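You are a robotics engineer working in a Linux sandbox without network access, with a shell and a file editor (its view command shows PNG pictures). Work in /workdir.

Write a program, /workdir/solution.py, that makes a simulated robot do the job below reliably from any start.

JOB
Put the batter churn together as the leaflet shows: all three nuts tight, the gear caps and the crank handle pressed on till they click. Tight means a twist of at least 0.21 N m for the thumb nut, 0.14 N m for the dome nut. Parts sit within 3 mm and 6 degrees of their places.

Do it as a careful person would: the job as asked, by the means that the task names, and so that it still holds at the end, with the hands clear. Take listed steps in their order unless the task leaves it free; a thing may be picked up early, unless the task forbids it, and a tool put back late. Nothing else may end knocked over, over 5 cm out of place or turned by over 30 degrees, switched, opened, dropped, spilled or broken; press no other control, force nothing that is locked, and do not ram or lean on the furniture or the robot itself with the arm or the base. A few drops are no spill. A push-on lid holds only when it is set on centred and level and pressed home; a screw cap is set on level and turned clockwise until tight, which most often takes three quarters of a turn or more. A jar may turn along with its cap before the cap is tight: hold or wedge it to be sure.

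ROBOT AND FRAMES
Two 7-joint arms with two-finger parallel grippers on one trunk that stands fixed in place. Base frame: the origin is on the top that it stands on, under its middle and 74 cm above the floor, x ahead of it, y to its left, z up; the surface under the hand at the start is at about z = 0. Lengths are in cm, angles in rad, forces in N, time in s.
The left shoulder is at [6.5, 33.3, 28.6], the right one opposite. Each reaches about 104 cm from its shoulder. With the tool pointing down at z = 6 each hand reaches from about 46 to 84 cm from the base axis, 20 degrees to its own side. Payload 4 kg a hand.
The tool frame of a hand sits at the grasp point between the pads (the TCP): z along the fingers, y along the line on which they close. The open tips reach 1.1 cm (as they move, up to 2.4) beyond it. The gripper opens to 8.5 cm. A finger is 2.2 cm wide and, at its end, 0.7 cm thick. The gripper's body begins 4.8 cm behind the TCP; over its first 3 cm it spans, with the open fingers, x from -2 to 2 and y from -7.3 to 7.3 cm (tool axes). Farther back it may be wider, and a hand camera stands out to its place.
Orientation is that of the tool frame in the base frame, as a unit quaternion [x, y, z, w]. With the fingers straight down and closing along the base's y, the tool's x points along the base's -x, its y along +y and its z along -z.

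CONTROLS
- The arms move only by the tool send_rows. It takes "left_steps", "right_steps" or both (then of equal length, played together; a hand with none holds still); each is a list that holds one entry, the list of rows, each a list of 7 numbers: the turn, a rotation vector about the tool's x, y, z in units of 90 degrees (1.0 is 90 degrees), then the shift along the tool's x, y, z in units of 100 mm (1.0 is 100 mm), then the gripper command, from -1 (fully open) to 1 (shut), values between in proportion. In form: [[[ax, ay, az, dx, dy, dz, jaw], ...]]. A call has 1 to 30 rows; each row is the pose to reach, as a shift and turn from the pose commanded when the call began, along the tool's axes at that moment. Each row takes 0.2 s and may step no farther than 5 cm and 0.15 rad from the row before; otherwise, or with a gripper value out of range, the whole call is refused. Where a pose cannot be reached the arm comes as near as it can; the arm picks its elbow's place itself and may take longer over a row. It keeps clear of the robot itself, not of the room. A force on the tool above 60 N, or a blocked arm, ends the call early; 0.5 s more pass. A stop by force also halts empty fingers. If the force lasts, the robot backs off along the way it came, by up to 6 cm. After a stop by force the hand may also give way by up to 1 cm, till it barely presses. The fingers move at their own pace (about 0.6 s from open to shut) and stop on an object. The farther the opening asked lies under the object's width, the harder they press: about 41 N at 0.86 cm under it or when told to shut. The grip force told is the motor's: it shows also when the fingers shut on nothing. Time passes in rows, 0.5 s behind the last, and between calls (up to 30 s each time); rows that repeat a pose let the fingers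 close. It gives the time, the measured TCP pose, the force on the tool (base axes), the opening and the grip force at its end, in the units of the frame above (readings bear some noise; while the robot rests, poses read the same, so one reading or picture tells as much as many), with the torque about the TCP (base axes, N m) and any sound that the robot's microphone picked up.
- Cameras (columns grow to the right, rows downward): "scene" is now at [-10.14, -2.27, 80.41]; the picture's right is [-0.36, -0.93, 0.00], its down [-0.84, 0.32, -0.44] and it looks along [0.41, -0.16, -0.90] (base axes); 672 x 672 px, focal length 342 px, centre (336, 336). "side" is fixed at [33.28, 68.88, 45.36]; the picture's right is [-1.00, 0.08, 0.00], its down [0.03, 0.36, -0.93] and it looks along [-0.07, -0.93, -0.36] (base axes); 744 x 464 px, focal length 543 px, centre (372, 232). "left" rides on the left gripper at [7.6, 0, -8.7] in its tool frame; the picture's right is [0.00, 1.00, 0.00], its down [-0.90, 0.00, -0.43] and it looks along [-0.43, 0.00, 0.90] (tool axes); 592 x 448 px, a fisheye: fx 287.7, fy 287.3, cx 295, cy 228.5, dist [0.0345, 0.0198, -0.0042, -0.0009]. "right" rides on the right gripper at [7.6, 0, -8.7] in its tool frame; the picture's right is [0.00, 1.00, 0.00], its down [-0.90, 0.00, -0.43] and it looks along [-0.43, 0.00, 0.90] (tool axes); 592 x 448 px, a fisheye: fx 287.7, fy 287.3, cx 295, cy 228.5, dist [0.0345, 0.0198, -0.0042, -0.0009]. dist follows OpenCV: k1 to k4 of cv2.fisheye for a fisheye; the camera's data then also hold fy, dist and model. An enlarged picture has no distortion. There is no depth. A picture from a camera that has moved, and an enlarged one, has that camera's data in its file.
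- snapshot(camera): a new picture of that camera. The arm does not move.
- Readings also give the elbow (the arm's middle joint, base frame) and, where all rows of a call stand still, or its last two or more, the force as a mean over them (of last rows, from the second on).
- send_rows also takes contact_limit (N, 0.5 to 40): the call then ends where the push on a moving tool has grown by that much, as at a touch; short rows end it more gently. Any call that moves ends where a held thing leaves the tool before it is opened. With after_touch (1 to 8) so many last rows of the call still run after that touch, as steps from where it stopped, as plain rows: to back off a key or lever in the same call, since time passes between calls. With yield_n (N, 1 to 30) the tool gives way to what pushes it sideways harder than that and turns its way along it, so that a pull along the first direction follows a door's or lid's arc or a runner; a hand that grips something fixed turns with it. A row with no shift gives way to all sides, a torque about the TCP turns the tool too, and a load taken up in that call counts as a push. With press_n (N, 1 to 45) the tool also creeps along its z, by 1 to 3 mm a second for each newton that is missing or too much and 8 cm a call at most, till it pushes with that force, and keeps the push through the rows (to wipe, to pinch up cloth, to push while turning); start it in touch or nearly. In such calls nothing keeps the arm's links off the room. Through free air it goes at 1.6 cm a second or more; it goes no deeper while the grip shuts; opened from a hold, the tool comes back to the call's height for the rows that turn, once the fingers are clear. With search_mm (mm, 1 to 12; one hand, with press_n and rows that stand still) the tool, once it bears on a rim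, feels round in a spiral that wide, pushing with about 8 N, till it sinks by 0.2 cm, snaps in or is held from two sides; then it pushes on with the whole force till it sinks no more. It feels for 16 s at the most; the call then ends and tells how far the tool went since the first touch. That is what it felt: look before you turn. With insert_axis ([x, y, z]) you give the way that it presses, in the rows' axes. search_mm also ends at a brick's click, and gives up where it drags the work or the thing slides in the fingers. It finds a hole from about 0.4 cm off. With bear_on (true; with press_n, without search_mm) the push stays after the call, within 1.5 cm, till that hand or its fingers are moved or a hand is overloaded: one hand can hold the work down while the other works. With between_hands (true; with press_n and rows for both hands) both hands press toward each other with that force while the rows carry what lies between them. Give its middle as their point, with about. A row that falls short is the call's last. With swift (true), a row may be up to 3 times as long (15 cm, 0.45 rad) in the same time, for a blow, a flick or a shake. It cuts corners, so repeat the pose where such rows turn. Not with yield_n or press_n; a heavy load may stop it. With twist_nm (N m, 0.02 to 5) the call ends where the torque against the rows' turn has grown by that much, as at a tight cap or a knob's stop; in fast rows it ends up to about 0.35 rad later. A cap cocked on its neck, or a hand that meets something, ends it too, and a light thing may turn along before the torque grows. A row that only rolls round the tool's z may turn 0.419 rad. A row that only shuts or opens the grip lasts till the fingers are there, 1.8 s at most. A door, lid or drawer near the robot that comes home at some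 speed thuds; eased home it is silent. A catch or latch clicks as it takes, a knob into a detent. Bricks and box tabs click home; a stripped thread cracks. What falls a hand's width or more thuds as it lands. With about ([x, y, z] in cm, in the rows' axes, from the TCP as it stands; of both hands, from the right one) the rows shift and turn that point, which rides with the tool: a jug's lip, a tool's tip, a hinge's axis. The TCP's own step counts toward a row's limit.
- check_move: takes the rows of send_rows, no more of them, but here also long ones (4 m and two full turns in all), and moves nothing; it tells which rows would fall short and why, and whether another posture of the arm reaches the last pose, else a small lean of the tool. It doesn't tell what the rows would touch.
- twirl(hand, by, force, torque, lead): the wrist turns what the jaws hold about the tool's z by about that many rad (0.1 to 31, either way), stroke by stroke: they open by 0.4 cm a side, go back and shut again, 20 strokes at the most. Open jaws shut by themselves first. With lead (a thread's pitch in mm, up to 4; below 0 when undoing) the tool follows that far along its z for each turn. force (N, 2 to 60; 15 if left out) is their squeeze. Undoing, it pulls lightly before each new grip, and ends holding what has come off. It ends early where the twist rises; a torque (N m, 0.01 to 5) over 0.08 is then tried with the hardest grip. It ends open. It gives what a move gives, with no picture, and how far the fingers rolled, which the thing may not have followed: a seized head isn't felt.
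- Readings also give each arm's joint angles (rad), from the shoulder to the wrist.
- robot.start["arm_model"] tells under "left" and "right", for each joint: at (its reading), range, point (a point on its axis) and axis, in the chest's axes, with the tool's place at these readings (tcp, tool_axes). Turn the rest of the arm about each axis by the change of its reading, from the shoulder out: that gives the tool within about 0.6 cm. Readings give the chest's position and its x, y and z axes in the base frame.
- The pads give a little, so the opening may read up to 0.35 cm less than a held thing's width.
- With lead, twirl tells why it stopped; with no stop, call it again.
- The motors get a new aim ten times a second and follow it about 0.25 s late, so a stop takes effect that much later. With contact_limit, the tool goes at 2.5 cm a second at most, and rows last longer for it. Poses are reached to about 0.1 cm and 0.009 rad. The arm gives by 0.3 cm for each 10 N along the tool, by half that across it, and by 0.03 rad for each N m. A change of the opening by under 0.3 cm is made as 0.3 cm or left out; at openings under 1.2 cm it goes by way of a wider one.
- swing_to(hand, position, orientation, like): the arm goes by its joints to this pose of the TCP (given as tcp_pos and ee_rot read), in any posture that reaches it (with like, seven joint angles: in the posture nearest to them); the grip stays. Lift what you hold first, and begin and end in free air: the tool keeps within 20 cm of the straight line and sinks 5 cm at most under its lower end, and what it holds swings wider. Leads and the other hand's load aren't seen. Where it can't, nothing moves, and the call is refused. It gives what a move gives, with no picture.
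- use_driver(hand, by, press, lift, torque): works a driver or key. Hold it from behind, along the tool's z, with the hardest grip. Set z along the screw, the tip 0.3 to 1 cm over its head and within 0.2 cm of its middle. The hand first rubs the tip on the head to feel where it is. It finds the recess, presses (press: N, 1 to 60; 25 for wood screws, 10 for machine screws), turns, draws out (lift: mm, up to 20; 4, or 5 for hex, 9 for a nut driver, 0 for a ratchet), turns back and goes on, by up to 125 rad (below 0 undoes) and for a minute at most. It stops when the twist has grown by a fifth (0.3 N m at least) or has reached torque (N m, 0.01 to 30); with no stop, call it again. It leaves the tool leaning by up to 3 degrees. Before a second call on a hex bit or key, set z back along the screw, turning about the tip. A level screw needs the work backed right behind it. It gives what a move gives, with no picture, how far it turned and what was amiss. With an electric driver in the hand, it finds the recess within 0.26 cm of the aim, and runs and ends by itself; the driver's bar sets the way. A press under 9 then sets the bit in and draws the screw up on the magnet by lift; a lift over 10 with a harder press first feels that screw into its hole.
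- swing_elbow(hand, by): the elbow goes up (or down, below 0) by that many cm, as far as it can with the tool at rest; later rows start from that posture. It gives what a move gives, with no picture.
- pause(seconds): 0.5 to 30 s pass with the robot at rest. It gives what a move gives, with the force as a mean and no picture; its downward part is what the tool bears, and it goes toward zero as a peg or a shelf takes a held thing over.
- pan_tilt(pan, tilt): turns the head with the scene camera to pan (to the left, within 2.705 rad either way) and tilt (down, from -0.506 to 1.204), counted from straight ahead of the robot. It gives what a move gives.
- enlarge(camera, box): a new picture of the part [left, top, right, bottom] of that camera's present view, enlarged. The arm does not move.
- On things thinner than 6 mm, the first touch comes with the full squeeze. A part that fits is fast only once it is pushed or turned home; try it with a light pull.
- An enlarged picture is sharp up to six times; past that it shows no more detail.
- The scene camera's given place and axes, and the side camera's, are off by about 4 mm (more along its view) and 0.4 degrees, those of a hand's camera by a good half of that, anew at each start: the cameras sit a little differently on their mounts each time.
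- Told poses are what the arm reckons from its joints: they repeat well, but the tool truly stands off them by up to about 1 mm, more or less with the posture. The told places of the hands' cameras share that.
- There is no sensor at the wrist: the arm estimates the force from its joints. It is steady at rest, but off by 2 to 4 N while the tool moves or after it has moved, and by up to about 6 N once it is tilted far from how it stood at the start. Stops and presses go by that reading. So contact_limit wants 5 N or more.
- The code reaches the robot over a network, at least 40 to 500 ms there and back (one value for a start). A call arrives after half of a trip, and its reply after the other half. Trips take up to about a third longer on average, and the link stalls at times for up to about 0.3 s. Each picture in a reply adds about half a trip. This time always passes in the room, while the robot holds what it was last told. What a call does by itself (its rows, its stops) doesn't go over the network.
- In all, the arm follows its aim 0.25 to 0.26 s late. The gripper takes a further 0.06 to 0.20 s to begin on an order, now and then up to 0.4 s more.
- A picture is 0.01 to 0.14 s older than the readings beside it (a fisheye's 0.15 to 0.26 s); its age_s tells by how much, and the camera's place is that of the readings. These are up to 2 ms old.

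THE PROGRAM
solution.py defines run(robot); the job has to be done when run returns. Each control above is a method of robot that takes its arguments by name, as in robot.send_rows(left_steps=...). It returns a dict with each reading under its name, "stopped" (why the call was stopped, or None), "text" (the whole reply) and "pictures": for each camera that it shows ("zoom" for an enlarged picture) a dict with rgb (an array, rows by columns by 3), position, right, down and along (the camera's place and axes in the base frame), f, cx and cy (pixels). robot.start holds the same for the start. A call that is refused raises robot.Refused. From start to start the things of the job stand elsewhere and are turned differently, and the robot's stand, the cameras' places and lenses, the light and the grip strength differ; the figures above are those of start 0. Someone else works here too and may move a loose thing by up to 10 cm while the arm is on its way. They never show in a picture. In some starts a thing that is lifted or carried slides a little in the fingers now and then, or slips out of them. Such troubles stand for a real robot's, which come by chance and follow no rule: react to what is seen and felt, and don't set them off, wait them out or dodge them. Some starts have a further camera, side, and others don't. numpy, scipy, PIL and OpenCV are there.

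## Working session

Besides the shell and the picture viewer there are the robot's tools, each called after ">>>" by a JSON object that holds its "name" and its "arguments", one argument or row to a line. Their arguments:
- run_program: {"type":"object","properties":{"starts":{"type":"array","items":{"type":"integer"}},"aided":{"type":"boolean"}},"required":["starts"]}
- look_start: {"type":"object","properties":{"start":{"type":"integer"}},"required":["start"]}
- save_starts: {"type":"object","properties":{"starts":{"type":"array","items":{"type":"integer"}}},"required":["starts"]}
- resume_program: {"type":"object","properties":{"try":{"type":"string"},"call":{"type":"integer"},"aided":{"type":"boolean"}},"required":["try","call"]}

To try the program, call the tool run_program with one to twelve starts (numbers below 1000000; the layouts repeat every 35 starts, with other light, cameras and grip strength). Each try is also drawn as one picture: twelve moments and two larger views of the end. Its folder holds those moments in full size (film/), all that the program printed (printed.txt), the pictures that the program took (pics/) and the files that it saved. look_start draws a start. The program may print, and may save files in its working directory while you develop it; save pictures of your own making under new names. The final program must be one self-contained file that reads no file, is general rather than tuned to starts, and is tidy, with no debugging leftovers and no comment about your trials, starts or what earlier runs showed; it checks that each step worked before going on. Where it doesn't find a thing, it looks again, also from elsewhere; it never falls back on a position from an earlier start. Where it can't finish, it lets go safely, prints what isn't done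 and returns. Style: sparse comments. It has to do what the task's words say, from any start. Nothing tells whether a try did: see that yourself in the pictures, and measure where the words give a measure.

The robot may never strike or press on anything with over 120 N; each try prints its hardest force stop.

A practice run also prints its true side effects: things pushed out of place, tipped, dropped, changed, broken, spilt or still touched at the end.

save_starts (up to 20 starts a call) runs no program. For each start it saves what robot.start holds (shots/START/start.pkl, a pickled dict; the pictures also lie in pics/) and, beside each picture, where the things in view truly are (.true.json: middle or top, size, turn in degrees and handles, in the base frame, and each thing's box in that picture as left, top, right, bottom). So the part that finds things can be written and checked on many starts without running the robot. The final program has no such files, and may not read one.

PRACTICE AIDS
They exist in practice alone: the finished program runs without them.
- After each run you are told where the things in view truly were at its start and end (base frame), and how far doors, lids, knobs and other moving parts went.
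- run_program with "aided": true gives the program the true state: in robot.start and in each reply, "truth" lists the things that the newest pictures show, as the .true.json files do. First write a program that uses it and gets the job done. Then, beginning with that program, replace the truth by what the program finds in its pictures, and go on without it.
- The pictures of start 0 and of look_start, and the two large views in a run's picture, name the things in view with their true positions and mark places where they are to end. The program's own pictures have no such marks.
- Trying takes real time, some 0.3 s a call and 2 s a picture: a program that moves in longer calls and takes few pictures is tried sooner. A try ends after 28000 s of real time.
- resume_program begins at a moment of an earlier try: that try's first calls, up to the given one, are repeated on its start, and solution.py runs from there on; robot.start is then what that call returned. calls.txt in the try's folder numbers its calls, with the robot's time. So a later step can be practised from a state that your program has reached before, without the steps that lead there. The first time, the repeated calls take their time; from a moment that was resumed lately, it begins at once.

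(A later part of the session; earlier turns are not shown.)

View /workdir/pics/m.png

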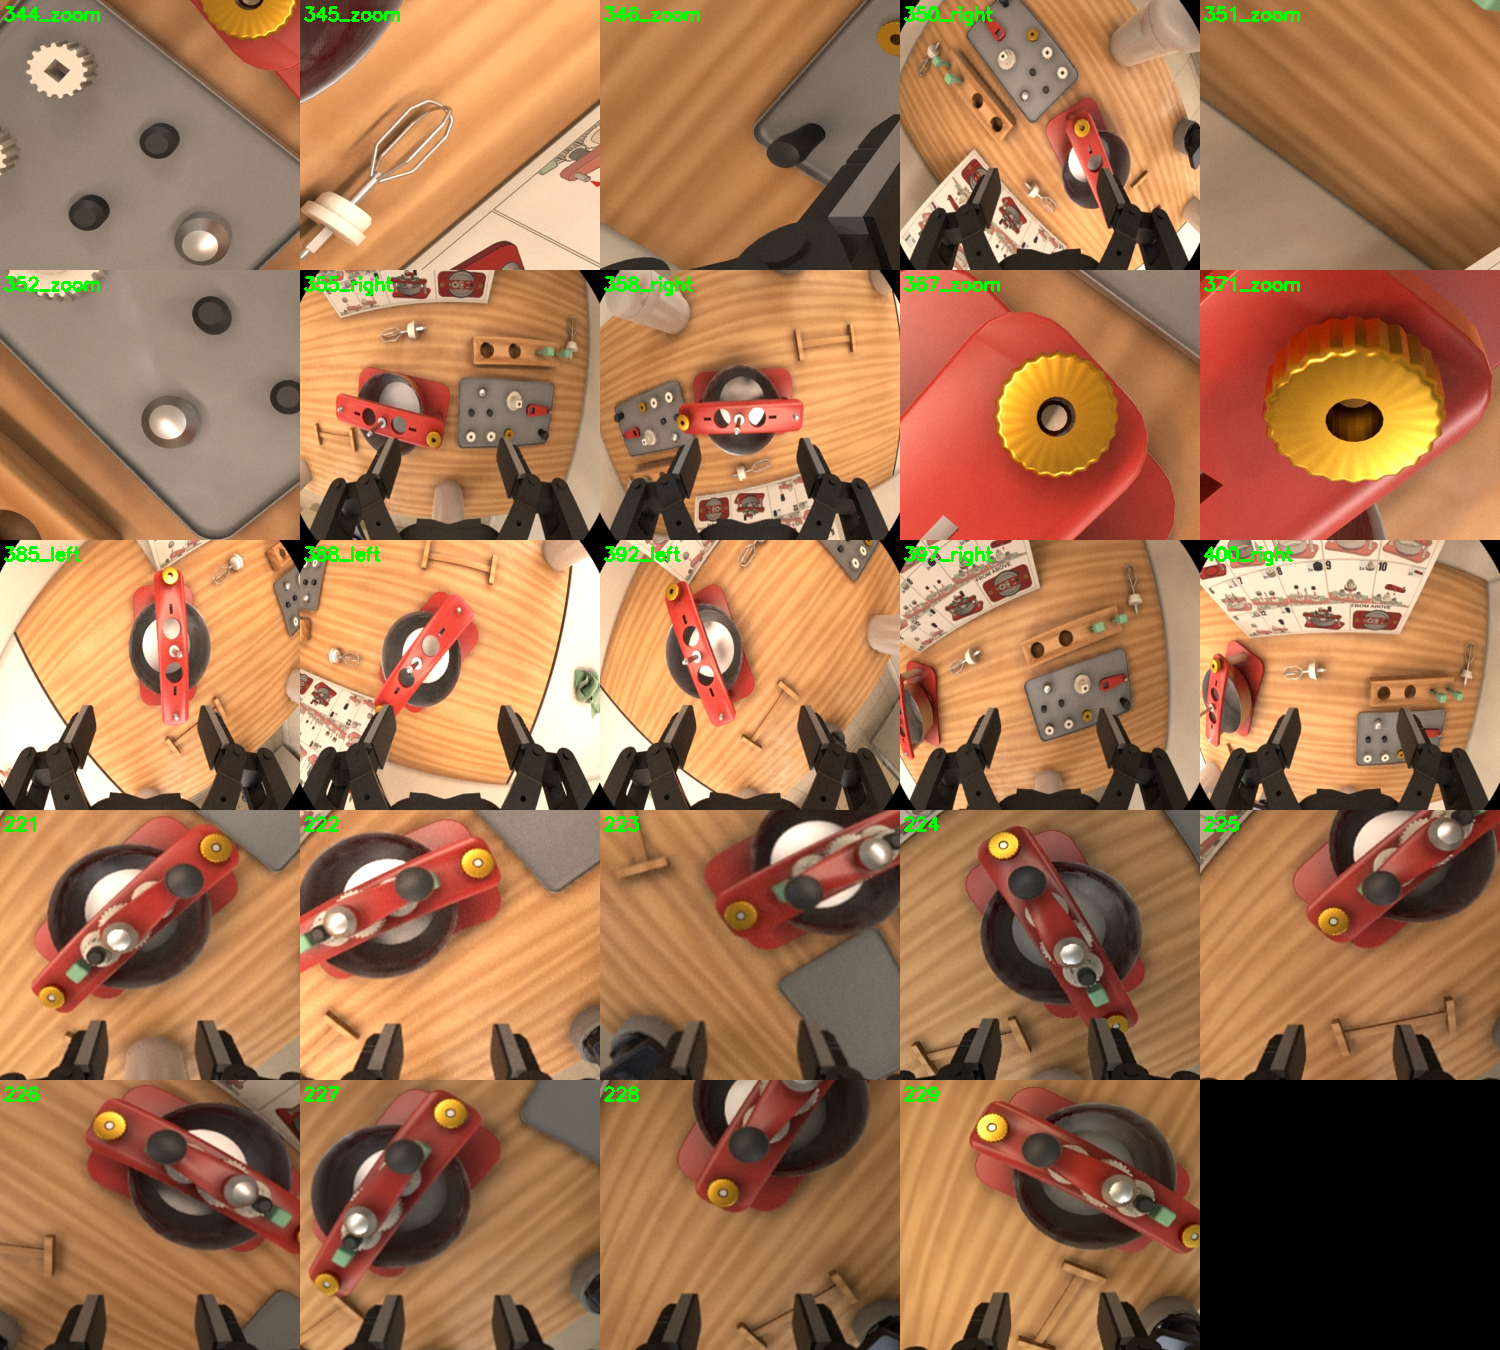

